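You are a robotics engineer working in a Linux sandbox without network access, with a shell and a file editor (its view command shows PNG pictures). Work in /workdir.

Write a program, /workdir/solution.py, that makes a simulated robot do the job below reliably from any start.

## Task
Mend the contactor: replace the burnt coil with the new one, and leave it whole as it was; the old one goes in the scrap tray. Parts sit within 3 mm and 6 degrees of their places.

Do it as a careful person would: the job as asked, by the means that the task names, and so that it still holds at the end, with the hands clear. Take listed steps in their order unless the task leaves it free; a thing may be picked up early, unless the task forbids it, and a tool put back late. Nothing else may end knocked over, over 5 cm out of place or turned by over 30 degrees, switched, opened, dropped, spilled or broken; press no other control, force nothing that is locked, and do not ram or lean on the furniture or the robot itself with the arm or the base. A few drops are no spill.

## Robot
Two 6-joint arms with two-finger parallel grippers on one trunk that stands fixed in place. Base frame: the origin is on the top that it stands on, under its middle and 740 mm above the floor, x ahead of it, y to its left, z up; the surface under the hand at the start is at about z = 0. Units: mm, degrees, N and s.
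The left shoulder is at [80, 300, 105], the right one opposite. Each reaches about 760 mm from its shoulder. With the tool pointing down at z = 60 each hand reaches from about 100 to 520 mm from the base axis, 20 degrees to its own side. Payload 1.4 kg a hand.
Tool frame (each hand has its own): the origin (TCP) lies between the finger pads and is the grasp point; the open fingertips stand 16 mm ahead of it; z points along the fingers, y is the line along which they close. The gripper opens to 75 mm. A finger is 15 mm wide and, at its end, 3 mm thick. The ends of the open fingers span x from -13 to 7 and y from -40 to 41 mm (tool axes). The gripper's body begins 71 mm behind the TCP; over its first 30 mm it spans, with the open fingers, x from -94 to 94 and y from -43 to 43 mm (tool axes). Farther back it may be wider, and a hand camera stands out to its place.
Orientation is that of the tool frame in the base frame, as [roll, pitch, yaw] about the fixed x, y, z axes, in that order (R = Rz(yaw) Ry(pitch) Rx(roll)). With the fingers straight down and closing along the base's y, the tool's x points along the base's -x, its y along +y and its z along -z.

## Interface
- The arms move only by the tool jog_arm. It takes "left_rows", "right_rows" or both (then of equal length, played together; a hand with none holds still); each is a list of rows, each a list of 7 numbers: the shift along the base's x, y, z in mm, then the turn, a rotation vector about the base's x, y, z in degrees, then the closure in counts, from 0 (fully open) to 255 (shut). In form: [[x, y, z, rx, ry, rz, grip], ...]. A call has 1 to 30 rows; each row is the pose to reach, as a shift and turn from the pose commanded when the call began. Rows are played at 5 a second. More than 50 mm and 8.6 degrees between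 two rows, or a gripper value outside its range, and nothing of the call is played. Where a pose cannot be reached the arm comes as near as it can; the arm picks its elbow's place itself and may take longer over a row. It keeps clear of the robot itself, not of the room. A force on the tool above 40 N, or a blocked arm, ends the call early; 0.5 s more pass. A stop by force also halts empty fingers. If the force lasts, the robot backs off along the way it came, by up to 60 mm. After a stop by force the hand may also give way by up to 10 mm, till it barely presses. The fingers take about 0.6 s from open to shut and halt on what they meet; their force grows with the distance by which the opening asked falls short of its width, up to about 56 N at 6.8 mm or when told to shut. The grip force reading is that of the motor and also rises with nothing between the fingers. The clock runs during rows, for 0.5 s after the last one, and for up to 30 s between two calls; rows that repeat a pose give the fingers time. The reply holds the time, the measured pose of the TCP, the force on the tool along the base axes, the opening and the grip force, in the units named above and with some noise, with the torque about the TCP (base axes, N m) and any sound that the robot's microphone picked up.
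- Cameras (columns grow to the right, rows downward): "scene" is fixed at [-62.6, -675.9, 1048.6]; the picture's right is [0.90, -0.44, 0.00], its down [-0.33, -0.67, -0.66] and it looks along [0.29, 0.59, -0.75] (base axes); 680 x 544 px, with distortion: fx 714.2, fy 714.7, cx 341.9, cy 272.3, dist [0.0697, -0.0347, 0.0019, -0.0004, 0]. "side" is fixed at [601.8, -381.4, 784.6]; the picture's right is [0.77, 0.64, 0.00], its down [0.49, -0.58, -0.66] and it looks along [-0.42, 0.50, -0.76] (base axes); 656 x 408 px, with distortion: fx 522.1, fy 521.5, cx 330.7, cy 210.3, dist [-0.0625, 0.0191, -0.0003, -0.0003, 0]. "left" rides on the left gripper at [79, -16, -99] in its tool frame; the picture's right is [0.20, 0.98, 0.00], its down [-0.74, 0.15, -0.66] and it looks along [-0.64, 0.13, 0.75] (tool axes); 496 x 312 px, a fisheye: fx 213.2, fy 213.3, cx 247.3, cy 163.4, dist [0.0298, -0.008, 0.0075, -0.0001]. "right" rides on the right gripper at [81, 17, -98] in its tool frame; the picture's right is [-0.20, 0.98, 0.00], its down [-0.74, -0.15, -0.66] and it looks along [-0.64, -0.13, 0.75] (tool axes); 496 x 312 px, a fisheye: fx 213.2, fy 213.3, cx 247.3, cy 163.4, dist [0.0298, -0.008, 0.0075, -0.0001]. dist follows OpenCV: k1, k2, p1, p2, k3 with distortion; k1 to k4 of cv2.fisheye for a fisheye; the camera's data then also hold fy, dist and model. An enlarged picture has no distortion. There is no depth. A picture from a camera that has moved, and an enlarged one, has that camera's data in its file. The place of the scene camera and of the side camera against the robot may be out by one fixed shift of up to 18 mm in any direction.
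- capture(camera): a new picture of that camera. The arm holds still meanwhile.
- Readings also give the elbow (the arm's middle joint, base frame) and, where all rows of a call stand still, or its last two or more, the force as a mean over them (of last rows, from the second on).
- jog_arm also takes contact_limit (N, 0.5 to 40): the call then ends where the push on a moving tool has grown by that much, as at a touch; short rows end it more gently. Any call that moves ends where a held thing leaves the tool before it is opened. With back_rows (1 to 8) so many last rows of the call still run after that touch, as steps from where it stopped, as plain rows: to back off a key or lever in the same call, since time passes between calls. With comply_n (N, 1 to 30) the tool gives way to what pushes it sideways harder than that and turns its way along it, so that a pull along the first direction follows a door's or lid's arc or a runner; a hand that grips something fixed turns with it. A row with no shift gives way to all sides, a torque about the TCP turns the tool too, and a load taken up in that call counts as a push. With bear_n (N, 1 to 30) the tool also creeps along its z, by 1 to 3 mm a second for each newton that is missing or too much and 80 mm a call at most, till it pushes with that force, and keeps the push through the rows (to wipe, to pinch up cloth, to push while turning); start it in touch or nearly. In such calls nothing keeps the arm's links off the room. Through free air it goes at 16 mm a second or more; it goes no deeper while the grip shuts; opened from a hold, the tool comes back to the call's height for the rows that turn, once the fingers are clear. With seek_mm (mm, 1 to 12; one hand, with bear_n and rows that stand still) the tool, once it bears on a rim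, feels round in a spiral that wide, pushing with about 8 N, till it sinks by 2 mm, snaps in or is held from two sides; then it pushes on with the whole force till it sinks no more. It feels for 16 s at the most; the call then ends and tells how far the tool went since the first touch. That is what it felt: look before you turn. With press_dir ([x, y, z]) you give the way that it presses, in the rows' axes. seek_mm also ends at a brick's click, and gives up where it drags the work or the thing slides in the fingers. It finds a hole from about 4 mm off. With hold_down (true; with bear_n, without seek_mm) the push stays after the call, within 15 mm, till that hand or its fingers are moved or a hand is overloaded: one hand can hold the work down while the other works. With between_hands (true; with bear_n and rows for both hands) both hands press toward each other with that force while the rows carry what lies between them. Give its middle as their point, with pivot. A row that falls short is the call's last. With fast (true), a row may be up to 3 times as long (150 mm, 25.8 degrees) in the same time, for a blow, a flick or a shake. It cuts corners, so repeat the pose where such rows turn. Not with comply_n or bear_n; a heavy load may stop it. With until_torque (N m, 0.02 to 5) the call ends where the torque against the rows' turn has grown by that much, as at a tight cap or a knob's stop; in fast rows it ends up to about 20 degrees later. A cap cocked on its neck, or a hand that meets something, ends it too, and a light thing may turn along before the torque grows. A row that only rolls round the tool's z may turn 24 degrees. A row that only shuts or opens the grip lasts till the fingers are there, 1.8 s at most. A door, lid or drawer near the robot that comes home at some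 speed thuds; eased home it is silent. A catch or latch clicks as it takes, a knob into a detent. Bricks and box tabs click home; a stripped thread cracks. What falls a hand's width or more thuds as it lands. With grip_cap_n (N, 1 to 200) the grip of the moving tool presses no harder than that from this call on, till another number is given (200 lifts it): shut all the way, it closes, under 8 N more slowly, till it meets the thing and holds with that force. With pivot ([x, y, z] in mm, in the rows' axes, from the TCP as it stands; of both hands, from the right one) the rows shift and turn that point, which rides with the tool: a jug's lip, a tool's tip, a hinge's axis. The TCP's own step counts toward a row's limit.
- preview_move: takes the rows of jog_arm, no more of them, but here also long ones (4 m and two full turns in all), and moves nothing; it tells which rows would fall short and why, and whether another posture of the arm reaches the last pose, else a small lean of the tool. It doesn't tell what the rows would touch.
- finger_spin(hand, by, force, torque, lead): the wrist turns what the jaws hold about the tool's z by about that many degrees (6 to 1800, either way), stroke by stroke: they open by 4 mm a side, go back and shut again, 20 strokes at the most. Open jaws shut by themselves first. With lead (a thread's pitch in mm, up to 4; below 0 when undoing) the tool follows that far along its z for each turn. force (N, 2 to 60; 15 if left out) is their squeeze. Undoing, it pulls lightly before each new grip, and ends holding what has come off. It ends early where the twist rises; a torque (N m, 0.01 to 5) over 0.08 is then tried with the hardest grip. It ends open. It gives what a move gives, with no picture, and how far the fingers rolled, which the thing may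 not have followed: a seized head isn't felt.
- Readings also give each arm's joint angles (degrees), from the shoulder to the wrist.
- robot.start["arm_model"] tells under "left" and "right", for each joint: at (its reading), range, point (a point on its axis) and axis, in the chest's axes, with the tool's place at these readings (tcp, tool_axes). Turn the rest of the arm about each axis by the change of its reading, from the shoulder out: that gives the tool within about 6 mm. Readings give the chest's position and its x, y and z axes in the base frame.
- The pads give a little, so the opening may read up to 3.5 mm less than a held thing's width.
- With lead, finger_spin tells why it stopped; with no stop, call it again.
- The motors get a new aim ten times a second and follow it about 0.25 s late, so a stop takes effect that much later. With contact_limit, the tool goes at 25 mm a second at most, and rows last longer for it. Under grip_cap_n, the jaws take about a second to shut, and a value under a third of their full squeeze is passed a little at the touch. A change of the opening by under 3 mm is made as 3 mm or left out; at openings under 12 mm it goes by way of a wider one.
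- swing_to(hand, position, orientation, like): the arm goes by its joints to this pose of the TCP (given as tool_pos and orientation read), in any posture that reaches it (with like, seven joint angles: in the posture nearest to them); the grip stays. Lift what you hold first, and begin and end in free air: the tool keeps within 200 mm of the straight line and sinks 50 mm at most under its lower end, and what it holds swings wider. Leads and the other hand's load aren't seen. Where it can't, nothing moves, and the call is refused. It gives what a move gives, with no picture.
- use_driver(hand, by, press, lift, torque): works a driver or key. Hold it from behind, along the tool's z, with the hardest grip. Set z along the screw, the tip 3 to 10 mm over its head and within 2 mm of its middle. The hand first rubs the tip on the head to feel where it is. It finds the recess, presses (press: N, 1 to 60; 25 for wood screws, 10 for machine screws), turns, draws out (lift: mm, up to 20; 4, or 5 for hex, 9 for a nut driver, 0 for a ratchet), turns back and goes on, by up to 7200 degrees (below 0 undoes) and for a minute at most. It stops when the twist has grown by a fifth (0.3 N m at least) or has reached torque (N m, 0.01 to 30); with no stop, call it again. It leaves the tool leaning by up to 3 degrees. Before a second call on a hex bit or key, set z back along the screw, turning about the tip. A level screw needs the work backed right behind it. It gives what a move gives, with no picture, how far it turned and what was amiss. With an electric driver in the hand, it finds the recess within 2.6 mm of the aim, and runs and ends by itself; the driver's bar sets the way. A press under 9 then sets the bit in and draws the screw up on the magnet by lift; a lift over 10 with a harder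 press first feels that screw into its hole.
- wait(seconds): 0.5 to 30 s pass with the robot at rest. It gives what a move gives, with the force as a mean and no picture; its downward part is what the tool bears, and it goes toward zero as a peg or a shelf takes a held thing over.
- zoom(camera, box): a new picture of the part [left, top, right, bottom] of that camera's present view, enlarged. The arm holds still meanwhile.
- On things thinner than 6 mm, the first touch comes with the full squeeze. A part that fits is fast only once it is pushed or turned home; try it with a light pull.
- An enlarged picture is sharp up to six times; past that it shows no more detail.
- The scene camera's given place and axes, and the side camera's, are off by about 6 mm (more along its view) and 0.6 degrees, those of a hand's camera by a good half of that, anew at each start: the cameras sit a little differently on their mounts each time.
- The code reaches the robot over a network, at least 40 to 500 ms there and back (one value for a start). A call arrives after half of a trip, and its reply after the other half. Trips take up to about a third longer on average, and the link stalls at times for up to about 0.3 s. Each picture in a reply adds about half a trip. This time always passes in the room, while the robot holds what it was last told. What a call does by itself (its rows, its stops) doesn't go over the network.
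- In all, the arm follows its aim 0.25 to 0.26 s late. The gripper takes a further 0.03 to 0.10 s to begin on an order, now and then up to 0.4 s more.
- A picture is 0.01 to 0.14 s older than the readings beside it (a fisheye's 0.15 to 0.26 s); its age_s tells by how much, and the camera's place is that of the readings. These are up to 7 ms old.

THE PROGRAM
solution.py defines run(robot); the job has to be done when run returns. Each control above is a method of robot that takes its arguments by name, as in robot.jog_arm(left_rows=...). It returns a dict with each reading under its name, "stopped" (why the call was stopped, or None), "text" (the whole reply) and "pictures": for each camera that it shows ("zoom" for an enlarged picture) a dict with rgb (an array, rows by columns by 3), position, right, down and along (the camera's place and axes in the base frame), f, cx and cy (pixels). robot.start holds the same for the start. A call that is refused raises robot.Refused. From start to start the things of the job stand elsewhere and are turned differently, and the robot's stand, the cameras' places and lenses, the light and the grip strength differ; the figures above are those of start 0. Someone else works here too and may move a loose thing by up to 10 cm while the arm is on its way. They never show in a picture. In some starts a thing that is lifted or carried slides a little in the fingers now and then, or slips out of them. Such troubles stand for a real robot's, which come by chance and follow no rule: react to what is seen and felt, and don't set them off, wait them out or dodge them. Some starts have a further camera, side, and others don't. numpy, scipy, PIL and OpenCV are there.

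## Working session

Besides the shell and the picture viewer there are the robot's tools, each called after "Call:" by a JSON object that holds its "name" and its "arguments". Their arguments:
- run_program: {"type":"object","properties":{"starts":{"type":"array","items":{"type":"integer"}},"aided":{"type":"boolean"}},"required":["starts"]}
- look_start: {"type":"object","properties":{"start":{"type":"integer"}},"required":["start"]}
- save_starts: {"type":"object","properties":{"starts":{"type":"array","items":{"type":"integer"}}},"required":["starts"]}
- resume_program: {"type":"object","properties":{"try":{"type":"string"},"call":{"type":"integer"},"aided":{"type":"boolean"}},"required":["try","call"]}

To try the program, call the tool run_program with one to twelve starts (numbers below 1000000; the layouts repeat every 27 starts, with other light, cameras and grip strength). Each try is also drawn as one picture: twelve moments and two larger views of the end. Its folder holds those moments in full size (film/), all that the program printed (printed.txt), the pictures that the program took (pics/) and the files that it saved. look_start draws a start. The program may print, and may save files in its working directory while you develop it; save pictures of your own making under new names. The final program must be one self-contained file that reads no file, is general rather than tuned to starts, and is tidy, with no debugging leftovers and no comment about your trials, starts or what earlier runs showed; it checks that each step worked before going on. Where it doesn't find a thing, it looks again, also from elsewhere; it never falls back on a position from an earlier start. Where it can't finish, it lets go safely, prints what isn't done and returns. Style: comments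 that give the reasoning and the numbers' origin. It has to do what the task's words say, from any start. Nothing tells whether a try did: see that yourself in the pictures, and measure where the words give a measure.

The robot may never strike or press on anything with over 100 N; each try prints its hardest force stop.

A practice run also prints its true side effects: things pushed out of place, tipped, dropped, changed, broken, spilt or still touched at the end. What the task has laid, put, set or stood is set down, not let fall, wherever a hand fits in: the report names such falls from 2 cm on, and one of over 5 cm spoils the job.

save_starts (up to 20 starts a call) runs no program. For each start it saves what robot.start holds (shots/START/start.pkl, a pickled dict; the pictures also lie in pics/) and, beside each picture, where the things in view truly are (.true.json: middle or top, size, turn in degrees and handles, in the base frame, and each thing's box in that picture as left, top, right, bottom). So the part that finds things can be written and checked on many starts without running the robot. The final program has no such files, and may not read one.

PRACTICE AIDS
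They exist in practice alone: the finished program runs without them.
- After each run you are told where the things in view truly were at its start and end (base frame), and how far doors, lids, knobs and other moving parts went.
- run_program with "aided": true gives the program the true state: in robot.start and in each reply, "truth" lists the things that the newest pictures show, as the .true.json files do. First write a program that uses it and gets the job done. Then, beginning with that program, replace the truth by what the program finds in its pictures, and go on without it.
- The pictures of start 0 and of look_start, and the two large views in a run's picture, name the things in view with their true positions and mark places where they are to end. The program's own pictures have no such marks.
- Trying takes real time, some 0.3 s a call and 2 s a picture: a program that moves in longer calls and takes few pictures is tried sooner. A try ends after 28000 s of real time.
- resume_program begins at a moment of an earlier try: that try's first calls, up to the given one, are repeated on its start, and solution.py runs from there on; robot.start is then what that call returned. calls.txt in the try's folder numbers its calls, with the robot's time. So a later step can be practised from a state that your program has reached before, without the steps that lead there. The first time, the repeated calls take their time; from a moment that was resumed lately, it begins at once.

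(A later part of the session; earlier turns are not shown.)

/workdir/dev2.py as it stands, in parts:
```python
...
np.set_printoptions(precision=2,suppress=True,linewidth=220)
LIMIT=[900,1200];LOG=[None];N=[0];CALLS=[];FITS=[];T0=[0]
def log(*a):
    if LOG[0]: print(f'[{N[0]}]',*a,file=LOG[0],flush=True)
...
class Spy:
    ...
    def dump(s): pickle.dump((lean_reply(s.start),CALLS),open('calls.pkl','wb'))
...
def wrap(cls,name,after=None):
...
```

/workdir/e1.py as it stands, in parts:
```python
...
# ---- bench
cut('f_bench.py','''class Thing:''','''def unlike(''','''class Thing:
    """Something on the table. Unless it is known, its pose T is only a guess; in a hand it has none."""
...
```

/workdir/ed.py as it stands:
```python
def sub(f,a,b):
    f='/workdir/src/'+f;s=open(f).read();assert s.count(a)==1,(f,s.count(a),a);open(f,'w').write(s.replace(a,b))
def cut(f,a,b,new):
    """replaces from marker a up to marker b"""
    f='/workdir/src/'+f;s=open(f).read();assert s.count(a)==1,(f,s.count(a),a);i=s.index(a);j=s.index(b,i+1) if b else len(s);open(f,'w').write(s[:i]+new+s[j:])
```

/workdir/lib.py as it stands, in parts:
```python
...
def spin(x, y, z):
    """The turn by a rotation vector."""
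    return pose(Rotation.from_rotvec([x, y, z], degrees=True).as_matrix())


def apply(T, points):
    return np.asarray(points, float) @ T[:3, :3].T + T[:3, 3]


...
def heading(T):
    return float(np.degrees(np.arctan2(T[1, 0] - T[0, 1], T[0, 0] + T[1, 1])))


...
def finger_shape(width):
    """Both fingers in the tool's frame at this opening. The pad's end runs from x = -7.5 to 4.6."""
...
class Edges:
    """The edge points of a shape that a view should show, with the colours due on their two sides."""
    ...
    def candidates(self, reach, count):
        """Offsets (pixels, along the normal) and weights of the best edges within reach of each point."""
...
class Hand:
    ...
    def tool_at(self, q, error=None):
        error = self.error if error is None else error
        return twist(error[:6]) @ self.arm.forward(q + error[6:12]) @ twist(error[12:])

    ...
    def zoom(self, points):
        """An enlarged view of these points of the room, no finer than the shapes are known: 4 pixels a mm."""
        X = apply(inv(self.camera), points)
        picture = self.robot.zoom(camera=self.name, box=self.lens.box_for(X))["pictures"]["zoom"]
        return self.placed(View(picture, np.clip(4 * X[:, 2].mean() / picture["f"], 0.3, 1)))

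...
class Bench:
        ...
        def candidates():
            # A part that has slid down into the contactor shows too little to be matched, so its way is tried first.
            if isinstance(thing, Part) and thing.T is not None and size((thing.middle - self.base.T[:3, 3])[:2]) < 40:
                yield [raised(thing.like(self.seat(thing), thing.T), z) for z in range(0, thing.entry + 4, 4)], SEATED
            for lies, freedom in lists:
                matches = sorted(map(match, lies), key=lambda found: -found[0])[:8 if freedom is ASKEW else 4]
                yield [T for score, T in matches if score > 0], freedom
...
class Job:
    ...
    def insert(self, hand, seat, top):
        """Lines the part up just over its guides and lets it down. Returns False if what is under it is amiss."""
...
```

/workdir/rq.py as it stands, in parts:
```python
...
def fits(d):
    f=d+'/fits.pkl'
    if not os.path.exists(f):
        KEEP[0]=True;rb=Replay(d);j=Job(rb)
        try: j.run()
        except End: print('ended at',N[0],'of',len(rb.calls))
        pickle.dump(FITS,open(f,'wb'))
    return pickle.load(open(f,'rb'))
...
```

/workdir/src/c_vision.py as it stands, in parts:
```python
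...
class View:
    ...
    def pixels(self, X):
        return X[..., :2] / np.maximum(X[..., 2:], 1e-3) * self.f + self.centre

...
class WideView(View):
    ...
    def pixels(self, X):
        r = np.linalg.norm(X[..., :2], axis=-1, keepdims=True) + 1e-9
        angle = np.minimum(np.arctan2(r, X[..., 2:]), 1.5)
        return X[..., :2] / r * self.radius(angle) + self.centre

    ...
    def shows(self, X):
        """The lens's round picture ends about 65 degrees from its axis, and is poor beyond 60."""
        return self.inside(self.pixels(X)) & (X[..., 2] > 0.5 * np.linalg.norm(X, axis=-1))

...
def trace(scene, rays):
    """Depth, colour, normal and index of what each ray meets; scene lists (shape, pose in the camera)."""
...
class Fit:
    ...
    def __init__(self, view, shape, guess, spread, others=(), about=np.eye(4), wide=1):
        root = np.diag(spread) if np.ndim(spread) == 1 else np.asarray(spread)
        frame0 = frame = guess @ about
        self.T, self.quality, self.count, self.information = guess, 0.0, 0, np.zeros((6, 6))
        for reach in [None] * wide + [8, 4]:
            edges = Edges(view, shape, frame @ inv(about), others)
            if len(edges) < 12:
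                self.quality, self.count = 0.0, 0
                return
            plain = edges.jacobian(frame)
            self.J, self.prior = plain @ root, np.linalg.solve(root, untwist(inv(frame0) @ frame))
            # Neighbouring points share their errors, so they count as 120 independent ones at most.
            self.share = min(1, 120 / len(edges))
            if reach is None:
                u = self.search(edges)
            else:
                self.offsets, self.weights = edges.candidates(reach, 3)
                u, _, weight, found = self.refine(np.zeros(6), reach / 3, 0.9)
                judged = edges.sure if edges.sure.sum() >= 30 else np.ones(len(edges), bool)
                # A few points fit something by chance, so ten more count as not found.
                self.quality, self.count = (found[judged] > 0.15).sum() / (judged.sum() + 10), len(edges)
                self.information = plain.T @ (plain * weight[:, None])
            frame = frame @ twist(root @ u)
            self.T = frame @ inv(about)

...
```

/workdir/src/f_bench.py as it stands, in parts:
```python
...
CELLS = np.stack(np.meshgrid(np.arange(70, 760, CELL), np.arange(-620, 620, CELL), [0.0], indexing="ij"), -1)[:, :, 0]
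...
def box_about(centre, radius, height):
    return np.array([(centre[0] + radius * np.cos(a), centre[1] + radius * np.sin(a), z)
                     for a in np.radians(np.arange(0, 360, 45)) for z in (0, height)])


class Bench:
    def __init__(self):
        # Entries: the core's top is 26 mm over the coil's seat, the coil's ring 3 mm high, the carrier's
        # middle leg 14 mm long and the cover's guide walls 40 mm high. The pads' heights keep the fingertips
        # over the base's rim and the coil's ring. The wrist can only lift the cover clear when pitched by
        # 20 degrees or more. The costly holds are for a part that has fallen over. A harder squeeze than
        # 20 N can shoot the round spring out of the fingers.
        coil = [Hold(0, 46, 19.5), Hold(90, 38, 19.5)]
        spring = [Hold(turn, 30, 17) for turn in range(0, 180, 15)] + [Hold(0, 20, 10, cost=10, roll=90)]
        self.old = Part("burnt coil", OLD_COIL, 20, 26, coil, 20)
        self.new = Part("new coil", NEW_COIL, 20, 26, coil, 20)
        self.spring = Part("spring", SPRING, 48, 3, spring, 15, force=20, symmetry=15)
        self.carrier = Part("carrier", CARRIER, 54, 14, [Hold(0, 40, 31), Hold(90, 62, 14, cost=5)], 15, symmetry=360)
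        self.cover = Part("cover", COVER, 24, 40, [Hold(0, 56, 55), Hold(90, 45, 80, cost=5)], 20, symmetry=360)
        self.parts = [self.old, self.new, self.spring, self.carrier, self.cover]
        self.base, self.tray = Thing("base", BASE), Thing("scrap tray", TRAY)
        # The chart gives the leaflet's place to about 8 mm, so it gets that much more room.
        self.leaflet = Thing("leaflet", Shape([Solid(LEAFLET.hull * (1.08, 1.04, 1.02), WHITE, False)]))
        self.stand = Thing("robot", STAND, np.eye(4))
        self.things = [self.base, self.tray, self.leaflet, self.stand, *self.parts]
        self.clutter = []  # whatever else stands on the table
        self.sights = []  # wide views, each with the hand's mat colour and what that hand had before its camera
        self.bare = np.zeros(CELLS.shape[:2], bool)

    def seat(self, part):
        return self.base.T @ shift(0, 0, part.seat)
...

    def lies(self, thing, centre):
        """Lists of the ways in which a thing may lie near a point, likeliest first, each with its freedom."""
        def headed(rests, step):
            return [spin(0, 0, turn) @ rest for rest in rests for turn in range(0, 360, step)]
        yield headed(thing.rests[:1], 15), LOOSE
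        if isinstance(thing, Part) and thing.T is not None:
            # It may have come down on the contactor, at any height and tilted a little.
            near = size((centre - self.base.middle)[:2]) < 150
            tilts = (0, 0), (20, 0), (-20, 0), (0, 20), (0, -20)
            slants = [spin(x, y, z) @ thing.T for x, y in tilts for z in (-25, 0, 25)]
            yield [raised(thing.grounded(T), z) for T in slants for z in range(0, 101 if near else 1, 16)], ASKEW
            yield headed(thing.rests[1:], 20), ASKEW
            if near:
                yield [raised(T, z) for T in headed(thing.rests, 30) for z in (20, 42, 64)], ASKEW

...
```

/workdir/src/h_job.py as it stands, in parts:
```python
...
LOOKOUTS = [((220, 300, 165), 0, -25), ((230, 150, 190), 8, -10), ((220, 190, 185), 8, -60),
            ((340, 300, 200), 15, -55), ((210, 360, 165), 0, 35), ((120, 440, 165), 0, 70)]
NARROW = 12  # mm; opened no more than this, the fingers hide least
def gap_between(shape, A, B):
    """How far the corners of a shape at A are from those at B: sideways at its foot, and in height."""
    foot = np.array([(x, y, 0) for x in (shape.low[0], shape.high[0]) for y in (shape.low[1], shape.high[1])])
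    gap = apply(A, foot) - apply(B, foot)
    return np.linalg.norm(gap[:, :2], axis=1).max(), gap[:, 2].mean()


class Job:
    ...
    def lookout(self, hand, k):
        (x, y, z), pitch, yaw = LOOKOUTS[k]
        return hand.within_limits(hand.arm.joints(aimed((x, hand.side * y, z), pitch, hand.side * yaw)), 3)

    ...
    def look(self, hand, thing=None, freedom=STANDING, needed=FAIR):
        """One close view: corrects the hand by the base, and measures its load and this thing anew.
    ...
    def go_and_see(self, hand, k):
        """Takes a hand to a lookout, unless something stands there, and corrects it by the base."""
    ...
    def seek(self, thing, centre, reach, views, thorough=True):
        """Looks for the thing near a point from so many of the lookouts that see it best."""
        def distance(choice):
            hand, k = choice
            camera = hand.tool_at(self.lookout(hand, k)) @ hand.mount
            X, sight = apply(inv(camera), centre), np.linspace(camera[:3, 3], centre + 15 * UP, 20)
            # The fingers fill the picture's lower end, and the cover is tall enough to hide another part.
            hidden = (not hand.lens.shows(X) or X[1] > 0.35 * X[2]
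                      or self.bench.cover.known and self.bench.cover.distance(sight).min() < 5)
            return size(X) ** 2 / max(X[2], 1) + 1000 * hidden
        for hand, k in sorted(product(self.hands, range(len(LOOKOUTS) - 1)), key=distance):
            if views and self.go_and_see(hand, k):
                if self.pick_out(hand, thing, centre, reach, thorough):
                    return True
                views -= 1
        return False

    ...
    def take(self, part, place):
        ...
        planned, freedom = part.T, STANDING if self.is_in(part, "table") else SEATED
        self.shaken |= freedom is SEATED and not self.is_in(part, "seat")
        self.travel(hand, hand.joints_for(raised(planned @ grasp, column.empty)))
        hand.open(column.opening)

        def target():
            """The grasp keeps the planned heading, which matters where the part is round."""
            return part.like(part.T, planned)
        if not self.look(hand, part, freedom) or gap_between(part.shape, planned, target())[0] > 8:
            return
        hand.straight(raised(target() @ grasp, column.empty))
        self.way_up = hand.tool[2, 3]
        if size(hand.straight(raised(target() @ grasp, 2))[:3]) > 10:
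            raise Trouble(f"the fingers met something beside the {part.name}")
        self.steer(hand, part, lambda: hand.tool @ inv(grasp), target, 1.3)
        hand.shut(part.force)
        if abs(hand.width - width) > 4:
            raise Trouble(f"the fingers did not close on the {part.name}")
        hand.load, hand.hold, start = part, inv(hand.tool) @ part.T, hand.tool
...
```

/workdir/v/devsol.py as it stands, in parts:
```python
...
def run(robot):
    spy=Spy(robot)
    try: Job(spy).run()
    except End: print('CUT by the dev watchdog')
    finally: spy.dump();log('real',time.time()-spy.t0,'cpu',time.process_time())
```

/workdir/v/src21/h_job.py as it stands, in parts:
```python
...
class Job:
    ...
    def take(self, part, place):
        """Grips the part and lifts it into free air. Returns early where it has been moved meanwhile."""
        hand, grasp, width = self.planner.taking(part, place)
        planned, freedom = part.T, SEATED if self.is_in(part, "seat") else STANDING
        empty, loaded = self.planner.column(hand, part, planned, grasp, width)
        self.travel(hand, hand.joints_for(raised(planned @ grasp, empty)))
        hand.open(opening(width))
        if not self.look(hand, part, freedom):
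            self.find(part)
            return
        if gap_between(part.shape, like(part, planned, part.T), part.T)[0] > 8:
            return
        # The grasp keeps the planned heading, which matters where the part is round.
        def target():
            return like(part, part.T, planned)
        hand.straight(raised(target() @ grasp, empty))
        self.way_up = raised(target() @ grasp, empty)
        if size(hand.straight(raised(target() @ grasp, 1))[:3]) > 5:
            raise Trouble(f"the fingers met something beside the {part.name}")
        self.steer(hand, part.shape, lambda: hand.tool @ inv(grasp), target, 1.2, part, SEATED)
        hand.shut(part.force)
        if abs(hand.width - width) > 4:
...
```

View /workdir/v/a.png

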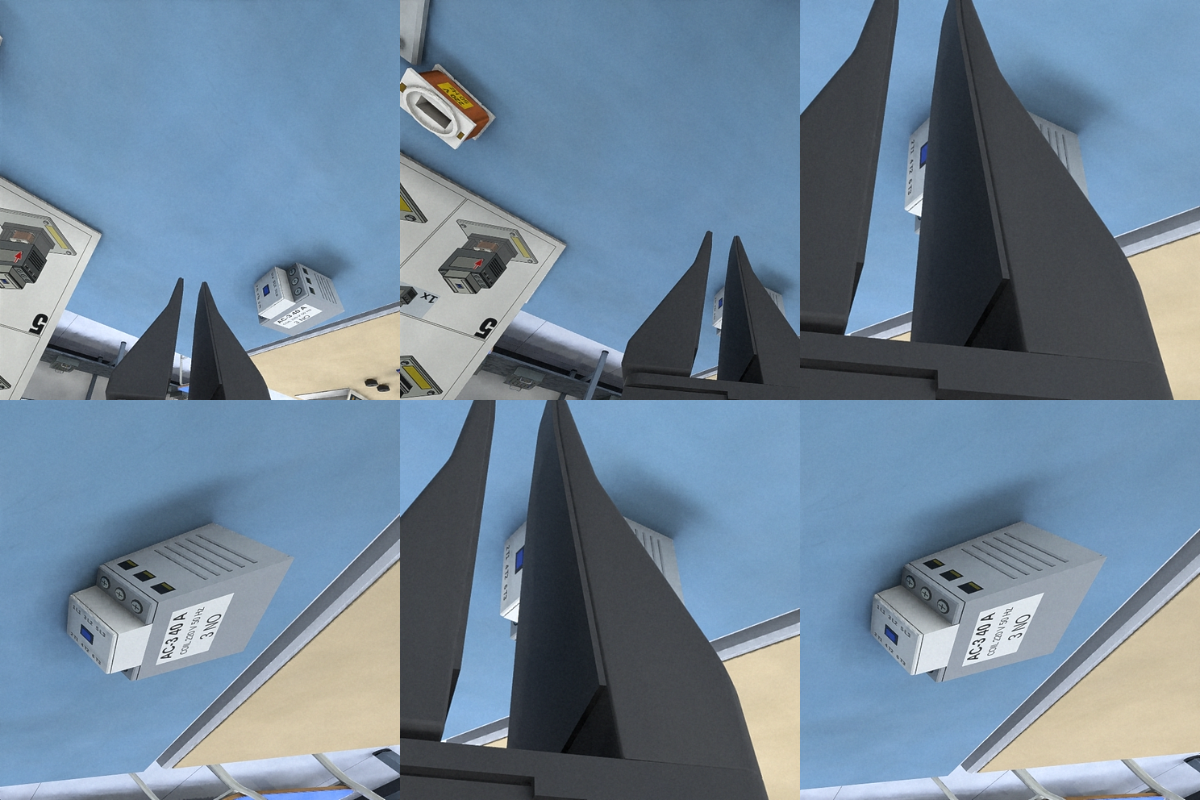

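```bash
cd /workdir && awk -F'[][]' '$2>=141 && $2<=213' runs/031_start30/log.txt | cut -c1-170 | grep -v "nudge\|gap\|steer\|fit BASE" | head -70
```

```text
[141]     fit SPRING q=0.89 n=572 f=597 d=[ 0.8  0.5 -0.1  1.4 -2.4  0.1]
[141] > take burnt coil tray t=275.6
[141]   taking right q=[ 52.  17. 101.  47. 102.  50.] grasp=[ -5.   0.  24.   0. -15.   0.] w=46 (35, 55, 66)
[141]   in seat burnt coil True [0. 0. 0. 0. 0. 0.]
[141]   route right n=49 top=94
[144]     fit OLD_COIL q=0.80 n=376 f=396 d=[-0.6 -0.8 -0.2 -0.2  0.2 -0. ]
[145]   straight r to [304.9 -16.2  79.1] short [ 1.4 -0.2 -0.7  0.1 -0.2 -0. ] F [2.3 3.  1. ] w 65.8
[146]   straight r to [304.9 -16.2  46.1] short [-0.6  3.   3.2  0.3  0.   0.5] F [-0.5 -1.7  0. ] w 65.8
[147]     fit OLD_COIL q=0.71 n=317 f=310 d=[-0.1 -0.   0.4 -0.8 -1.5 -0.9]
[150]     fit OLD_COIL q=0.73 n=289 f=311 d=[-0.3  0.5  0.1  1.9 -0.1  2.2]
[155]     fit OLD_COIL q=0.70 n=286 f=312 d=[ 0.1 -0.2 -0.  -0.9 -0.1 -1.7]
[159]     fit OLD_COIL q=0.68 n=296 f=315 d=[-0.   0.  -0.1  0.4  1.8  1. ]
[160]   shut w 45.5
[161]   straight r to [303.5 -15.7  51.7] short [ 0.4 -0.1  3.4  0.2 -0.2 -0. ] F [ 1.  -0.8 -1.6] w 45.5
[162]   straight r to [303.5 -15.7  99.7] short [ 1.   1.8  4.2  0.7 -0.5  0.1] F [ 0.6 -0.3 -0.2] w 45.5
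[163]     fit OLD_COIL q=0.82 n=657 f=427 d=[-0.7  0.6  0.1  0.3  0.2 -0.1]
[163] > put right tray t=315.2
[163]   lacking 0
[163]   leaving table [ 430. -332.    0.    0.    0.    0.] q=[ -5.  11. 115.  33.  90.  -5.] hold=[ -5.9   0.1  24.3  -0.9 -17.3  -1. ]
[163]   route right n=45 top=110
[166]     fit OLD_COIL q=0.85 n=652 f=500 d=[ 0.2 -0.3 -0.  -0.7 -0.2 -0.6]
[167]   carry True
[168]     fit OLD_COIL q=0.85 n=652 f=500 d=[ 0.  -0.  -0.  -0.1 -0.  -0.1]
[169] > set_down right  t=328.5
[170]   straight r to [ 424.  -332.    32.4] short [ 1.4  1.6 -0.7  0.2  0.1 -0.1] F [-0.6 -0.2 -1.6] w 45.5
[178]   lower 25.0 held=True z -0.7 F [ 1.  -0.5  1.8]
[180]   rise to 59.0 got 58.0 slack 22.9
[181]     fit OLD_COIL q=0.85 n=620 f=582 d=[ 2.  -0.4 -0.5  0.  -2.4  0.1]
[181] > take burnt coil tray t=343.6
[181]   taking right q=[-22.  28. 100.  57.  68.  65.] grasp=[  0.   1.  27.  20.  20. -88.] w=38 (35, 15, 58)
[181]   route right n=48 top=75
[184]     fit OLD_COIL q=0.89 n=426 f=622 d=[-4.  -2.4 -0.9  0.4  0.8  0.3]
[185]   straight r to [ 423.4 -333.    60.4] short [ 1.2 -0.2  2.8 -0.2 -0.6  0.2] F [-1.2  1.2  0.1] w 58.5
[186]   straight r to [ 423.4 -333.    27.4] short [-1.3  1.2 -0.   0.1  0.2  0.1] F [0.6 0.  1.3] w 58.5
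[187]     fit OLD_COIL q=0.90 n=433 f=498 d=[-0.2 -0.8  0.2  0.1  0.2 -0.1]
[191]     fit OLD_COIL q=0.90 n=433 f=493 d=[-0.2  0.8  0.   0.   0.   0.1]
[193]     fit OLD_COIL q=0.90 n=433 f=487 d=[-0.3  0.2 -0.4  0.   0.   0. ]
[194]   shut w 37.7
[195]   straight r to [ 423.7 -333.    31.7] short [ 1.6 -0.9  4.2 -0.2 -0.4  0. ] F [-1.3 -0.4 -1.4] w 37.7
[196]   bear [0. 0. 6.] z 37.7 lean 1.3 F [ 1.7 -1.5 -1.1] M [-0.06, -0.01, 0.03]
[197]   straight r to [ 423.7 -333.    39.7] short [ 1.9  0.6  2.6  0.5 -0.4 -0.2] F [ 0.5  0.6 -1.1] w 37.7
[198]     fit OLD_COIL q=0.82 n=428 f=488 d=[ 0.   0.2  0.3 -0.1  1.1  0.3]
[198] > put right tray t=369.6
[198]   lacking 0
[198]   leaving tray [ 264. -312.    5.    0.    0.   60.] q=[-14.  15. 119.  66.  83.  13.] hold=[ -0.    0.6  25.8  20.4  19.4 -87.7]
[198]   route right n=40 top=97
[200]     fit OLD_COIL q=0.55 n=430 f=487 d=[ 0.2 -0.  -0.2  0.1 -0.6 -0. ]
[200]     fit OLD_COIL q=0.55 n=430 f=487 d=[ 0.2 -0.  -0.2  0.1 -0.7 -0. ]
[200]     fit OLD_COIL q=0.55 n=428 f=487 d=[ 0.  -0.4  9.7  0.1 -0.8 -0. ]
[200]     fit OLD_COIL q=0.55 n=432 f=487 d=[-0.2 -0.7 19.7  0.1 -0.7 -0. ]
[201]   carry True
[202]     fit OLD_COIL q=0.61 n=418 f=352 d=[ 0.1  0.2  0.1  0.2 -0.2  0.2]
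[202]     fit OLD_COIL q=0.61 n=419 f=352 d=[ 0.2  0.2  0.2  0.2 -0.3  0.2]
[202]     fit OLD_COIL q=0.61 n=419 f=352 d=[ 0.2  0.1 10.1  0.2 -0.3  0.1]
[202]     fit OLD_COIL q=0.61 n=419 f=352 d=[ 0.3  0.1 20.1  0.2 -0.3  0.2]
[202]     fit TRAY q=0.92 n=407 f=352 d=[-1.9  0.8 -0.5  0.4 -0.1  0.2]
[202] > set_down right  t=378.8
[203]   straight r to [ 262.8 -313.7   39.1] short [-1.6  1.3 -0.6  0.3  0.7  0.1] F [-0.6  0.3 -0.7] w 37.7
[210]   lower 25.0 held=True z 10.4 F [-1.1 -0.3 -1.1]
[212]   rise to 71.1 got 72.7 slack 8.5
[213]     fit OLD_COIL q=0.74 n=305 f=630 d=[ 2.4 -0.4 -5.4 -5.4  0.2 -1.3]
[213] > take new coil seat t=393.2
[213]   taking left q=[  9.  13. 117.  62.  88.  11.] grasp=[-2.  0. 26.  0. 15.  0.] w=46 (35, 15, 66)
[213]   route right n=48 top=167
```

```bash
cd /workdir && awk -F'[][]' '$2>=255 && $2<=300' runs/031_start35/log.txt | cut -c1-150 | grep -v "nudge\|gap\|steer\|fit BASE\|route" | head -64
```

```text
[255]     fit SPRING q=0.77 n=523 f=455 d=[-0.  -0.  -0.  -0.3  0.1 -0.1]
[256]   straight l to [253.1  27.7  79.9] short [-0.8 -0.7  0.4 -0.3  0.1 -0.1] F [-0.8  0.9  0.1] w 28.8
[259]     fit SPRING q=0.73 n=513 f=429 d=[-0.  -0.2  0.2  0.3  0.4  0.2]
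[261]     fit SPRING q=0.62 n=508 f=433 d=[ 0.1 -0.  -0.1  0.1 -0.2  0.1]
[261]     fit SPRING q=0.73 n=252 f=433 d=[  4.6   2.6  -1.9  11.  -14.2  -0.1]
[261]     fit SPRING q=0.77 n=305 f=433 d=[  9.6   6.1   1.5  17.9 -29.2   0.3]
[261]     fit SPRING q=0.72 n=336 f=433 d=[-3.2 -1.9 12.7  6.8 -5.4  0.1]
[264]   lower 3.0 held=False z 49.7 F [ 0.8  0.3 -0.6]
[265]   bear [ 2.5  1.7 -1. ] z 74.1 lean 8.9 F [-0.6 -1.   0.6] M [0.03, 0.06, 0.01]
[269]   rise to 97.1 got 98.6 slack 14.3
[270]     fit SPRING q=0.63 n=388 f=460 d=[ 0.4  0.6 -0.6 -1.2 -1.9 -0.4]
[270] > find spring t=492.1
[270] > pick_out left spring   t=492.1
[271]     fit SPRING q=0.55 n=430 f=384 d=[ 0.9 -0.3  0.8 -2.7  0.  -0.6]
[271]     fit SPRING q=0.57 n=446 f=384 d=[ 0.6 -0.6 -2.4 -2.4  0.1 -0.6]
[272]     fit SPRING q=0.64 n=431 f=619 d=[ 0.7  1.9 -2.2  2.  -0.2 -0.3]
[272]     fit SPRING q=0.64 n=406 f=619 d=[ 0.1  0.9 -1.2  0.2  0.  -0.4]
[272]     fit SPRING q=0.41 n=12 f=384 d=[-20.7  10.8  -0.4   0.    0.1  -0.1]
[272]     fit SPRING q=0.36 n=15 f=384 d=[-10.4  20.4  -0.3   0.1   0.1  -0.1]
[272]     fit SPRING q=0.60 n=35 f=384 d=[-7.1 22.3 -0.3  0.1 -0.1 -1.3]
[272]     fit SPRING q=0.46 n=27 f=384 d=[ 3.  23.4 -0.8  0.3 -0.  -0.6]
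[273]     fit SPRING q=0.00 n=0 f=697 d=[ 3.2  1.9  0.5 -0.1 -0.5 -0.9]
[273]     fit SPRING q=0.00 n=0 f=697 d=[ 0.  0.  0. -0.  0. -0.]
[273]     fit SPRING q=0.54 n=402 f=384 d=[ 3.2 -1.3 -1.  -3.2 -1.4 -4.3]
[273]     fit SPRING q=0.59 n=370 f=384 d=[  3.3   7.3 -14.9  -2.9  -1.1  -3.6]
[273]     fit SPRING q=0.87 n=319 f=384 d=[  6.2   5.2 -12.8   3.1  -8.3  -1.7]
[273]     fit SPRING q=0.53 n=410 f=384 d=[ 2.5  0.6 -0.2 -3.  -2.8  0.3]
[273]     fit SPRING q=0.56 n=414 f=384 d=[ 2.4 -0.6  0.2 -3.3 -1.4 -3.6]
[273]     fit SPRING q=0.87 n=323 f=384 d=[  8.1   2.3 -12.9   0.2  -8.6  -0.1]
[273]     fit SPRING q=0.88 n=342 f=384 d=[  5.9  -0.5  -0.5   1.8 -24.   -1. ]
[273]     fit SPRING q=0.85 n=266 f=384 d=[  3.3   0.2   1.9  14.1 -19.1  -0.5]
[274]     fit SPRING q=0.82 n=325 f=615 d=[ 0.3 -0.   0.3  0.2 -4.7 -0. ]
[274]     fit SPRING q=0.77 n=250 f=615 d=[ 0.4  1.7 -2.8  8.  -1.3  2.5]
[274]     fit SPRING q=0.00 n=0 f=384 d=[ -2.9  -6.3 -18.9   4.7  19.8  -7.6]
[274]     fit SPRING q=0.50 n=117 f=384 d=[ -8.5  -5.6  22.5 -13.8  15.1  11.7]
[274]     fit SPRING q=0.00 n=0 f=384 d=[ -6.3  -1.9  21.2 -12.7  11.1   4. ]
[274]     fit SPRING q=0.11 n=78 f=384 d=[ -4.9  -0.1 -13.6   5.3   6.   -0.1]
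[274]     fit SPRING q=0.55 n=30 f=384 d=[  0.2   3.7 -14.7  -1.9  -2.1  -1.6]
[274]     fit SPRING q=0.24 n=175 f=384 d=[-1.   7.6 15.3 22.6 -2.9  2. ]
[274]     fit SPRING q=0.34 n=254 f=384 d=[-12.4   1.3 -10.1  16.9  10.7   1. ]
[274]     fit SPRING q=0.00 n=0 f=384 d=[-10.2   2.8  18.7  -6.3   2.4   1.8]
[275]     fit SPRING q=0.00 n=0 f=740 d=[-0.2 -0.2 11.  -1.4  4.3  0.2]
[275]     fit SPRING q=0.00 n=0 f=740 d=[-0.  0.  0. -0. -0. -0.]
[275]     fit SPRING q=0.85 n=355 f=384 d=[-0.6  1.7  5.1  1.7 -1.4  1. ]
[275]     fit SPRING q=0.60 n=358 f=384 d=[-0.3 -2.4  5.2 -2.6 -0.5 -2. ]
[275]     fit SPRING q=0.59 n=337 f=384 d=[-2.3 -1.3  4.  -2.7  3.3 -2.7]
[275]     fit SPRING q=0.59 n=344 f=384 d=[ 2.1 -0.2  4.4 -0.  -2.4  4.6]
[275]     fit SPRING q=0.84 n=258 f=384 d=[-1.6  0.6  1.7 -0.6  0.2 -2.7]
[275]     fit SPRING q=0.85 n=265 f=384 d=[  4.7  -4.1 -12.2  -8.1  -4.3   2.9]
[275]     fit SPRING q=0.60 n=364 f=384 d=[-0.4 -2.4  4.1 -3.4 -0.2 -2.6]
[275]     fit SPRING q=0.87 n=309 f=384 d=[-0.9  0.2  2.7 -0.1 -1.4 -3.3]
[276]     fit SPRING q=0.55 n=299 f=635 d=[-1.9 -3.1 -1.2 -5.6  3.9 -7.2]
[276]     fit SPRING q=0.52 n=309 f=635 d=[-0.  -0.4 -0.4 -0.  -0.2 -6.1]
[276]   in seat new coil True [-0.1 -0.2  0.7 -0.4  0.1  0.1]
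[276]   in seat spring False [ 1.3  1.4  0.7 11.4 -9.5  0. ]
[276] > take spring seat t=492.1
[276]   taking right q=[56. 27. 84. 63. 85. 21.] grasp=[-3. -1. 24. -3. 10. 30.] w=30 (30, 20, 50)
[280]     fit SPRING q=0.81 n=257 f=480 d=[ 1.8  1.3 -0.5 -1.9 -2.9 -1.7]
[281]   straight r to [251.   26.4 100.7] short [ 0.5 -1.5 -1.5 -0.6 -0.2 -0.3] F [1.5 2.7 1.5] w 50.4
[282]   straight r to [251.   26.4  72.7] short [ 0.3 -0.8 -0.5 -0.2 -0.1 -0. ] F [1.3 1.8 1.4] w 50.4
[283]     fit SPRING q=0.72 n=402 f=425 d=[-3.3 -1.9  2.9 -1.5  3.1  1.4]
[285]     fit SPRING q=0.88 n=457 f=427 d=[-1.2 -0.5  1.3 -1.2  2.8  0.6]
[289]     fit SPRING q=0.81 n=482 f=439 d=[-0.6  0.1  1.2 -1.4  3.4  0.6]
[292]     fit SPRING q=0.76 n=415 f=454 d=[ 1.6  0.  -1.2 -3.5  0.1 -0.2]
```

```bash
cd /workdir && timeout 560 python3 rq.py runs/031_start35 SPRING 261p 270 270p 274 274p 280p 285 285p 317p
```

```text
The contactor is mended, and the burnt coil is in the scrap tray.
```

View /workdir/v/a.png

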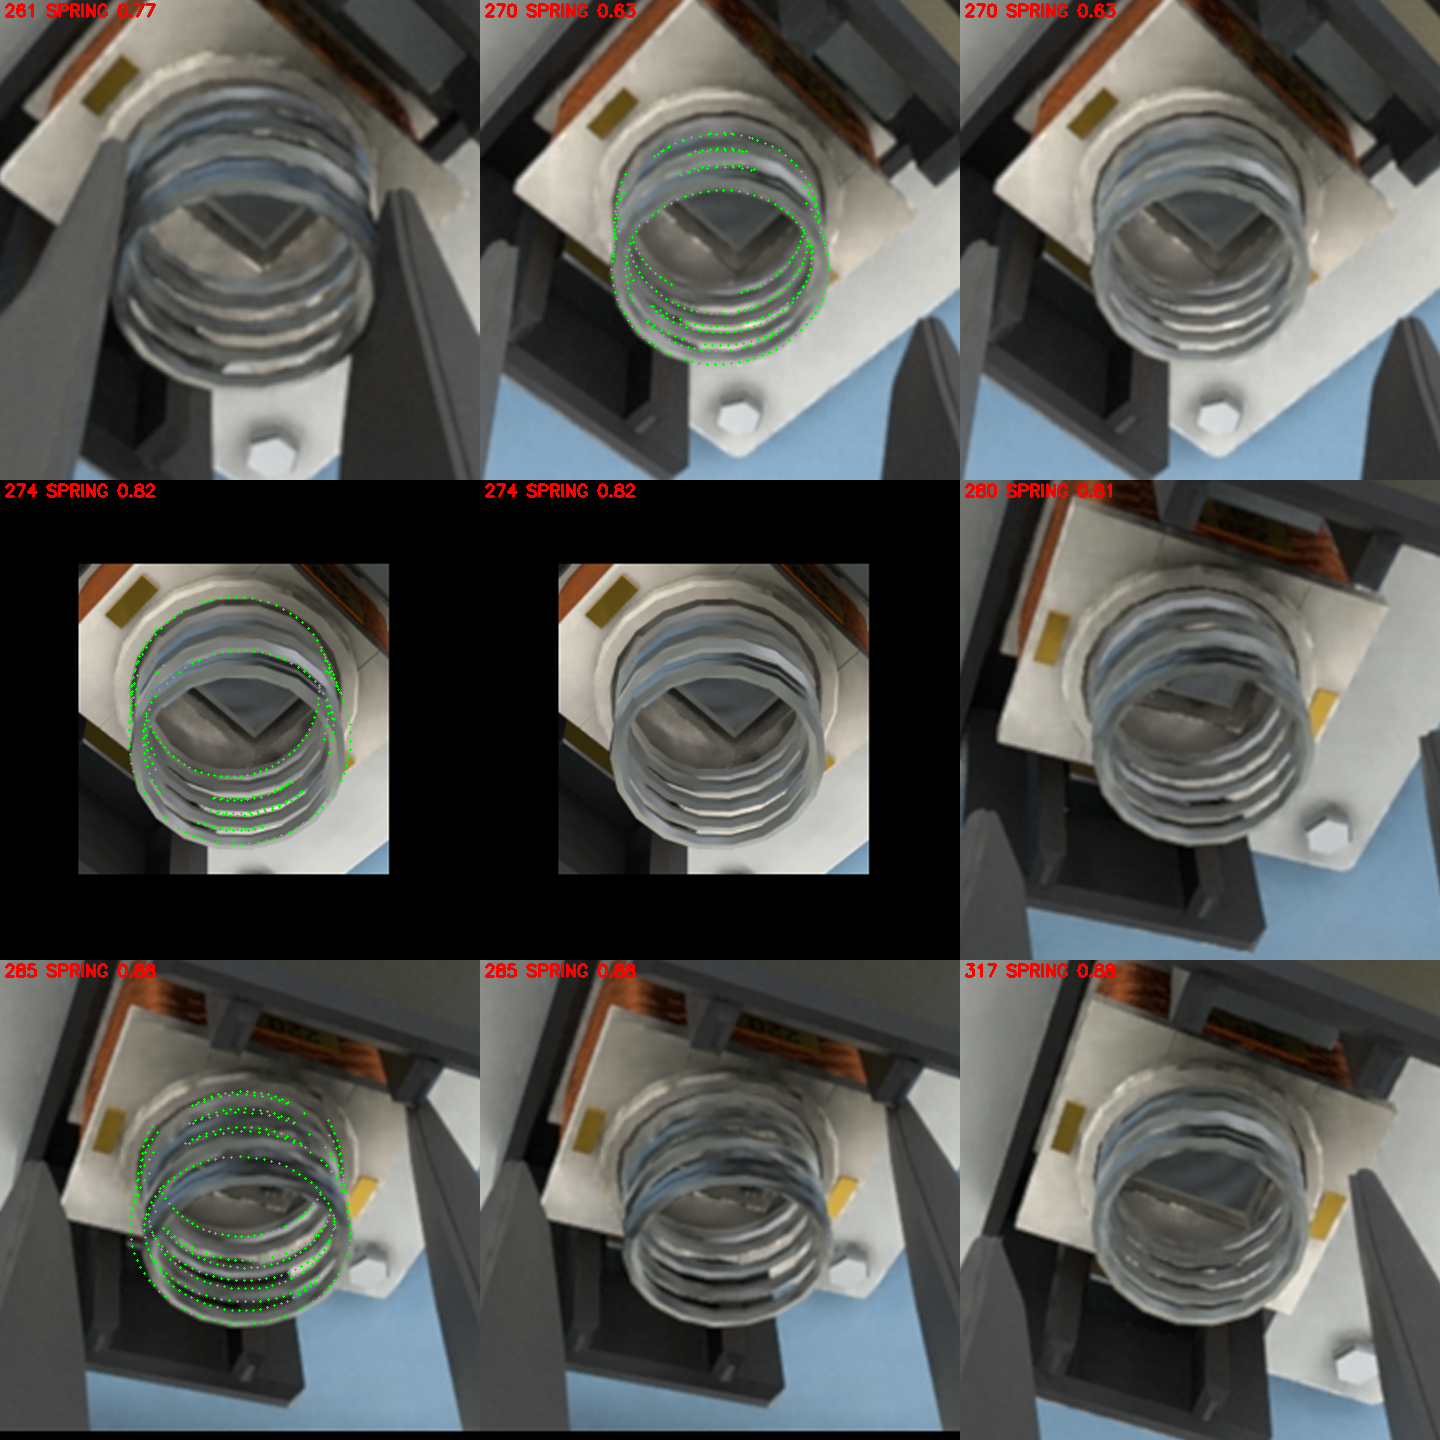

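```bash
cd /workdir && cat > t52.py <<'E'
from rq import *
def stats(f):
    E=Edges(f['view'],lib.SPRING,f['T'],f['others'])
    if len(E)<12: return None
    o,w=E.candidates(4,3);m=(w*np.exp(-.5*(o/.9)**2)).max(1);fd=m>.15
    return len(E),E.sure.sum(),fd[E.sure].sum()/(E.sure.sum()+10),fd.sum()/(len(E)+10),m.mean()
if __name__=='__main__':
  for r,calls in (('031_start35',(105,112,261,270,271,272,273,274,280,283,285,317)),('031_start27',range(330,345)),('029_start0',range(255,275)),('029_start4',range(275,290))):
    for f in fits('runs/'+r):
        if f['name']=='SPRING' and f['call'] in calls and f['q']>.5:
            s=stats(f);print(r[-7:],f['call'],'q %.2f'%f['q'],'n %d sure %d qs %.2f qall %.2f m %.2f'%s)
E
python3 t52.py
```

```text
start35 112 q 0.77 n 536 sure 410 qs 0.77 qall 0.79 m 0.56
start35 261 q 0.62 n 509 sure 34 qs 0.61 qall 0.87 m 0.54
start35 261 q 0.73 n 252 sure 15 qs 0.36 qall 0.74 m 0.40
start35 261 q 0.77 n 308 sure 14 qs 0.25 qall 0.77 m 0.41
start35 261 q 0.72 n 334 sure 8 qs 0.28 qall 0.69 m 0.36
start35 270 q 0.63 n 373 sure 34 qs 0.59 qall 0.85 m 0.52
start35 271 q 0.55 n 424 sure 34 qs 0.52 qall 0.89 m 0.55
start35 271 q 0.57 n 441 sure 34 qs 0.59 qall 0.87 m 0.53
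start35 272 q 0.64 n 425 sure 34 qs 0.64 qall 0.86 m 0.59
start35 272 q 0.64 n 420 sure 34 qs 0.64 qall 0.88 m 0.58
start35 272 q 0.60 n 17 sure 4 qs 0.07 qall 0.33 m 0.29
start35 273 q 0.54 n 388 sure 36 qs 0.52 qall 0.86 m 0.55
start35 273 q 0.59 n 473 sure 33 qs 0.60 qall 0.90 m 0.54
start35 273 q 0.87 n 309 sure 10 qs 0.40 qall 0.88 m 0.55
start35 273 q 0.53 n 444 sure 36 qs 0.54 qall 0.88 m 0.54
start35 273 q 0.56 n 431 sure 34 qs 0.59 qall 0.90 m 0.56
start35 273 q 0.87 n 324 sure 16 qs 0.42 qall 0.87 m 0.53
start35 273 q 0.88 n 346 sure 28 qs 0.61 qall 0.88 m 0.53
start35 273 q 0.85 n 271 sure 16 qs 0.46 qall 0.84 m 0.54
start35 274 q 0.82 n 317 sure 13 qs 0.22 qall 0.84 m 0.52
start35 274 q 0.77 n 243 sure 8 qs 0.00 qall 0.76 m 0.48
start35 274 q 0.50 n 16 sure 4 qs 0.29 qall 0.62 m 0.76
start35 274 q 0.55 n 139 sure 100 qs 0.10 qall 0.23 m 0.12
start35 280 q 0.81 n 266 sure 27 qs 0.62 qall 0.83 m 0.48
start35 283 q 0.72 n 398 sure 93 qs 0.74 qall 0.80 m 0.45
start35 285 q 0.88 n 461 sure 94 qs 0.88 qall 0.82 m 0.47
start35 317 q 0.88 n 397 sure 15 qs 0.60 qall 0.89 m 0.57
start27 338 q 0.88 n 468 sure 96 qs 0.86 qall 0.90 m 0.59
_start0 255 q 0.74 n 584 sure 111 qs 0.91 qall 0.89 m 0.58
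_start0 263 q 0.85 n 563 sure 97 qs 0.87 qall 0.89 m 0.59
_start4 275 q 0.72 n 582 sure 100 qs 0.89 qall 0.83 m 0.48
_start4 283 q 0.78 n 493 sure 83 qs 0.78 qall 0.83 m 0.50
```

```bash
cd /workdir && cat > t53.py <<'E'
from rq import *
import collections
R=collections.defaultdict(list)
for r in ('031_start35','031_start27','029_start3','029_start4','029_start2'):
    for f in fits('runs/'+r):
        if f['q']<.25 or f['name'] in('BASE','fingers'): continue
        E=Edges(f['view'],f['shape'],f['T'],f['others'])
        if len(E)<12: continue
        o,w=E.candidates(4,3);h=(w*np.exp(-.5*(o/.9)**2)).max(1)>.15;n=E.sure.sum();qa=h.sum()/(len(h)+10)
        old=h[E.sure].sum()/(n+10) if n>=30 else qa;new=(h[E.sure].sum()+10*qa)/(n+10)
        R[f['name']].append((old,new,n,r[-7:],f['call']))
for k,v in R.items():
    a=np.array([x[:3] for x in v]);print(k,len(v),'mean shift by old-quality bin',[(lo,round((a[m,1]-a[m,0]).mean(),3),int(m.sum())) for lo in(.25,.45,.55,.7) for m in [(a[:,0]>=lo)&(a[:,0]<{.25:.45,.45:.55,.55:.7,.7:2}[lo])] if m.any()])
    print('   big:',[(x[3][-2:],x[4],round(x[0],2),round(x[1],2),int(x[2])) for x in v if abs(x[0]-x[1])>.12][:14])
E
timeout 550 python3 t53.py | sed 's/np.float64//g'
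```

```text
WHOLE 60 mean shift by old-quality bin [(0.25, (0.004), 5), (0.45, (0.005), 4), (0.55, (0.006), 3), (0.7, (0.007), 48)]
   big: []
TRAY 61 mean shift by old-quality bin [(0.25, (0.044), 2), (0.45, (0.039), 3), (0.55, (0.043), 4), (0.7, (0.04), 52)]
   big: []
NEW_COIL 123 mean shift by old-quality bin [(0.25, (0.007), 23), (0.7, (0.022), 100)]
   big: []
COVER 119 mean shift by old-quality bin [(0.25, (0.008), 8), (0.45, (0.011), 2), (0.55, (0.02), 4), (0.7, (0.021), 103)]
   big: []
CARRIER 159 mean shift by old-quality bin [(0.25, (0.012), 22), (0.45, (0.015), 4), (0.55, (0.025), 8), (0.7, (0.03), 125)]
   big: []
SPRING 169 mean shift by old-quality bin [(0.25, (0.0), 10), (0.45, (0.097), 11), (0.55, (0.077), 39), (0.7, (0.013), 108)]
   big: [('35', 259, (0.73), (0.93), 34), ('35', 261, (0.61), (0.81), 34), ('35', 261, (0.77), (0.57), 14), ('35', 270, (0.59), (0.78), 34), ('35', 271, (0.52), (0.72), 34), ('35', 271, (0.59), (0.79), 34), ('35', 272, (0.64), (0.83), 34), ('35', 272, (0.64), (0.84), 34), ('35', 273, (0.52), (0.71), 36), ('35', 273, (0.6), (0.81), 33), ('35', 273, (0.54), (0.73), 36), ('35', 273, (0.59), (0.79), 34), ('35', 274, (0.84), (0.58), 13), ('35', 274, (0.76), (0.42), 8)]
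OLD_COIL 129 mean shift by old-quality bin [(0.25, (0.013), 9), (0.45, (0.015), 4), (0.55, (0.021), 35), (0.7, (0.028), 81)]
   big: [('t2', 205, (0.73), (0.86), 53), ('t2', 210, (0.78), (0.91), 49), ('t2', 212, (0.68), (0.82), 43)]
```

```bash
cd /workdir && cat > t48.py <<'E'
from ed import *
cut('c_vision.py','''                judged = edges.sure if''','''                self.information = plain.T''','''                # A few points fit something by chance, so ten more count as not found. Edges with a sure sign
                # tell most, so the share among all edges counts only as much as ten of those.
                hit, self.count = found > 0.15, len(edges)
                self.quality = (hit[edges.sure].sum() + 10 * hit.sum() / (self.count + 10)) / (edges.sure.sum() + 10)
''')
cut('h_job.py','''        def distance(choice):''','''            if views and self.go_and_see(hand, k):''','''        def hindrance(choice):
            """How far off and how slanting the sight is; being hidden counts as a metre more."""
            hand, k = choice
            room = inv(hand.tool_at(self.lookout(hand, k)) @ hand.mount)
            X = apply(room, box_about(centre, 25, 30))
            depth = np.maximum(X[:, 2], 1)
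            scene = [(finger_shape(NARROW), inv(hand.mount))] + [(shape, room @ T) for shape, T in self.bench.scene()]
            hidden = ~hand.lens.shows(X) | (trace(scene, X / depth[:, None])[0] < depth - 40)
            return np.mean((X ** 2).sum(1) / depth + 1000 * hidden)
        for hand, k in sorted(product(self.hands, range(len(LOOKOUTS) - 1)), key=hindrance):
''')
sub('f_bench.py','''        self.bare = np.zeros(CELLS.shape[:2], bool)
''','''        self.bare = np.zeros(CELLS.shape[:2], bool)
        self.marks = None  # the print on the cover's top, as first seen
''')
sub('f_bench.py','''    def lies(self, thing, centre):''','''    def cover_turn(self, hand, T):
        """The half turn, or none, that puts the cover's pose T right; only its terminal marks tell the ends apart.

        Their picture matches the first one by about 0.95 the same way round, and by 0.77 the other way.
        """
        top = apply(T, np.stack(np.meshgrid(np.linspace(-22, 22, 111), np.linspace(-27, 27, 136), [89]), -1)[:, :, 0])
        view = hand.zoom(top.reshape(-1, 3))
        uv = view.pixels(apply(inv(view.T), top)).astype(np.float32)
        light = cv2.remap(view.smooth[..., 1], uv[..., 0], uv[..., 1], cv2.INTER_LINEAR) + 1
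        ink = np.minimum(cv2.GaussianBlur(light, (0, 0), 1) / cv2.GaussianBlur(light, (0, 0), 5), 1)
        ink[:, 32:-32] = 1  # the window in the middle is the same either way
        if self.marks is None:
            self.marks = ink[4:-4, 4:-4]  # which leaves 1.6 mm to slide
        same, other = (cv2.matchTemplate(np.rot90(ink, k).copy(), self.marks, cv2.TM_CCOEFF_NORMED).max()
                       for k in (0, 2))
        return spin(0, 0, 180 * (other > max(same + 0.05, 0.7)))

    def lies(self, thing, centre):''')
sub('h_job.py','''        if not self.look(hand, part, freedom) or gap_between(part.shape, planned, target())[0] > 8:
            return
''','''        if not self.look(hand, part, freedom):
            return
        if part is self.bench.cover:
            part.T = part.T @ self.bench.cover_turn(hand, part.T)
        if gap_between(part.shape, planned, target())[0] > 8:
            return
''')
E
python3 t48.py && python3 build.py && sed -n '/def take/,/def put/p' src/h_job.py | head -24
```

```text
    def take(self, part, place):
        """Grips the part and lifts it into free air. Returns early where it has been moved meanwhile."""
        hand, grasp, width, column = self.planner.taking(part, place)
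        planned, freedom = part.T, STANDING if self.is_in(part, "table") else SEATED
        self.shaken |= freedom is SEATED and not self.is_in(part, "seat")
        self.travel(hand, hand.joints_for(raised(planned @ grasp, column.empty)))
        hand.open(column.opening)

        def target():
            """The grasp keeps the planned heading, which matters where the part is round."""
            return part.like(part.T, planned)
        if not self.look(hand, part, freedom):
            return
        if part is self.bench.cover:
            part.T = part.T @ self.bench.cover_turn(hand, part.T)
        if gap_between(part.shape, planned, target())[0] > 8:
            return
        hand.straight(raised(target() @ grasp, column.empty))
        self.way_up = hand.tool[2, 3]
        if size(hand.straight(raised(target() @ grasp, 2))[:3]) > 10:
            raise Trouble(f"the fingers met something beside the {part.name}")
        self.steer(hand, part, lambda: hand.tool @ inv(grasp), target, 1.3)
        hand.shut(part.force)
        if abs(hand.width - width) > 4:
```

```bash
cd /workdir && cp lib.py v/lib32.py && cat > solution.py <<'E'
import sys;sys.path.insert(0,'/workdir')
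from dev2 import *
_put=Job.put
def put(self,hand,place):
    part=hand.load;_put(self,hand,place)
    if part is self.bench.cover and not hand.load and part.known and not getattr(self,'flipped',0):
        self.flipped=1;part.T=part.T@spin(0,0,180);log('TEST flipped belief')
Job.put=put
wrap(Bench,'cover_turn',lambda b,r,h,T:f'  cover_turn {heading(r):.0f}')
def run(robot):
    spy=Spy(robot)
    try: Job(spy).run()
    except End: print('CUT by the dev watchdog')
    finally: spy.dump();log('real',time.time()-spy.t0,'cpu',time.process_time())
E
sed -i 's/LIMIT=\[900,1200\]/LIMIT=[1000,2000]/' dev2.py
```

```text
(no output)
```

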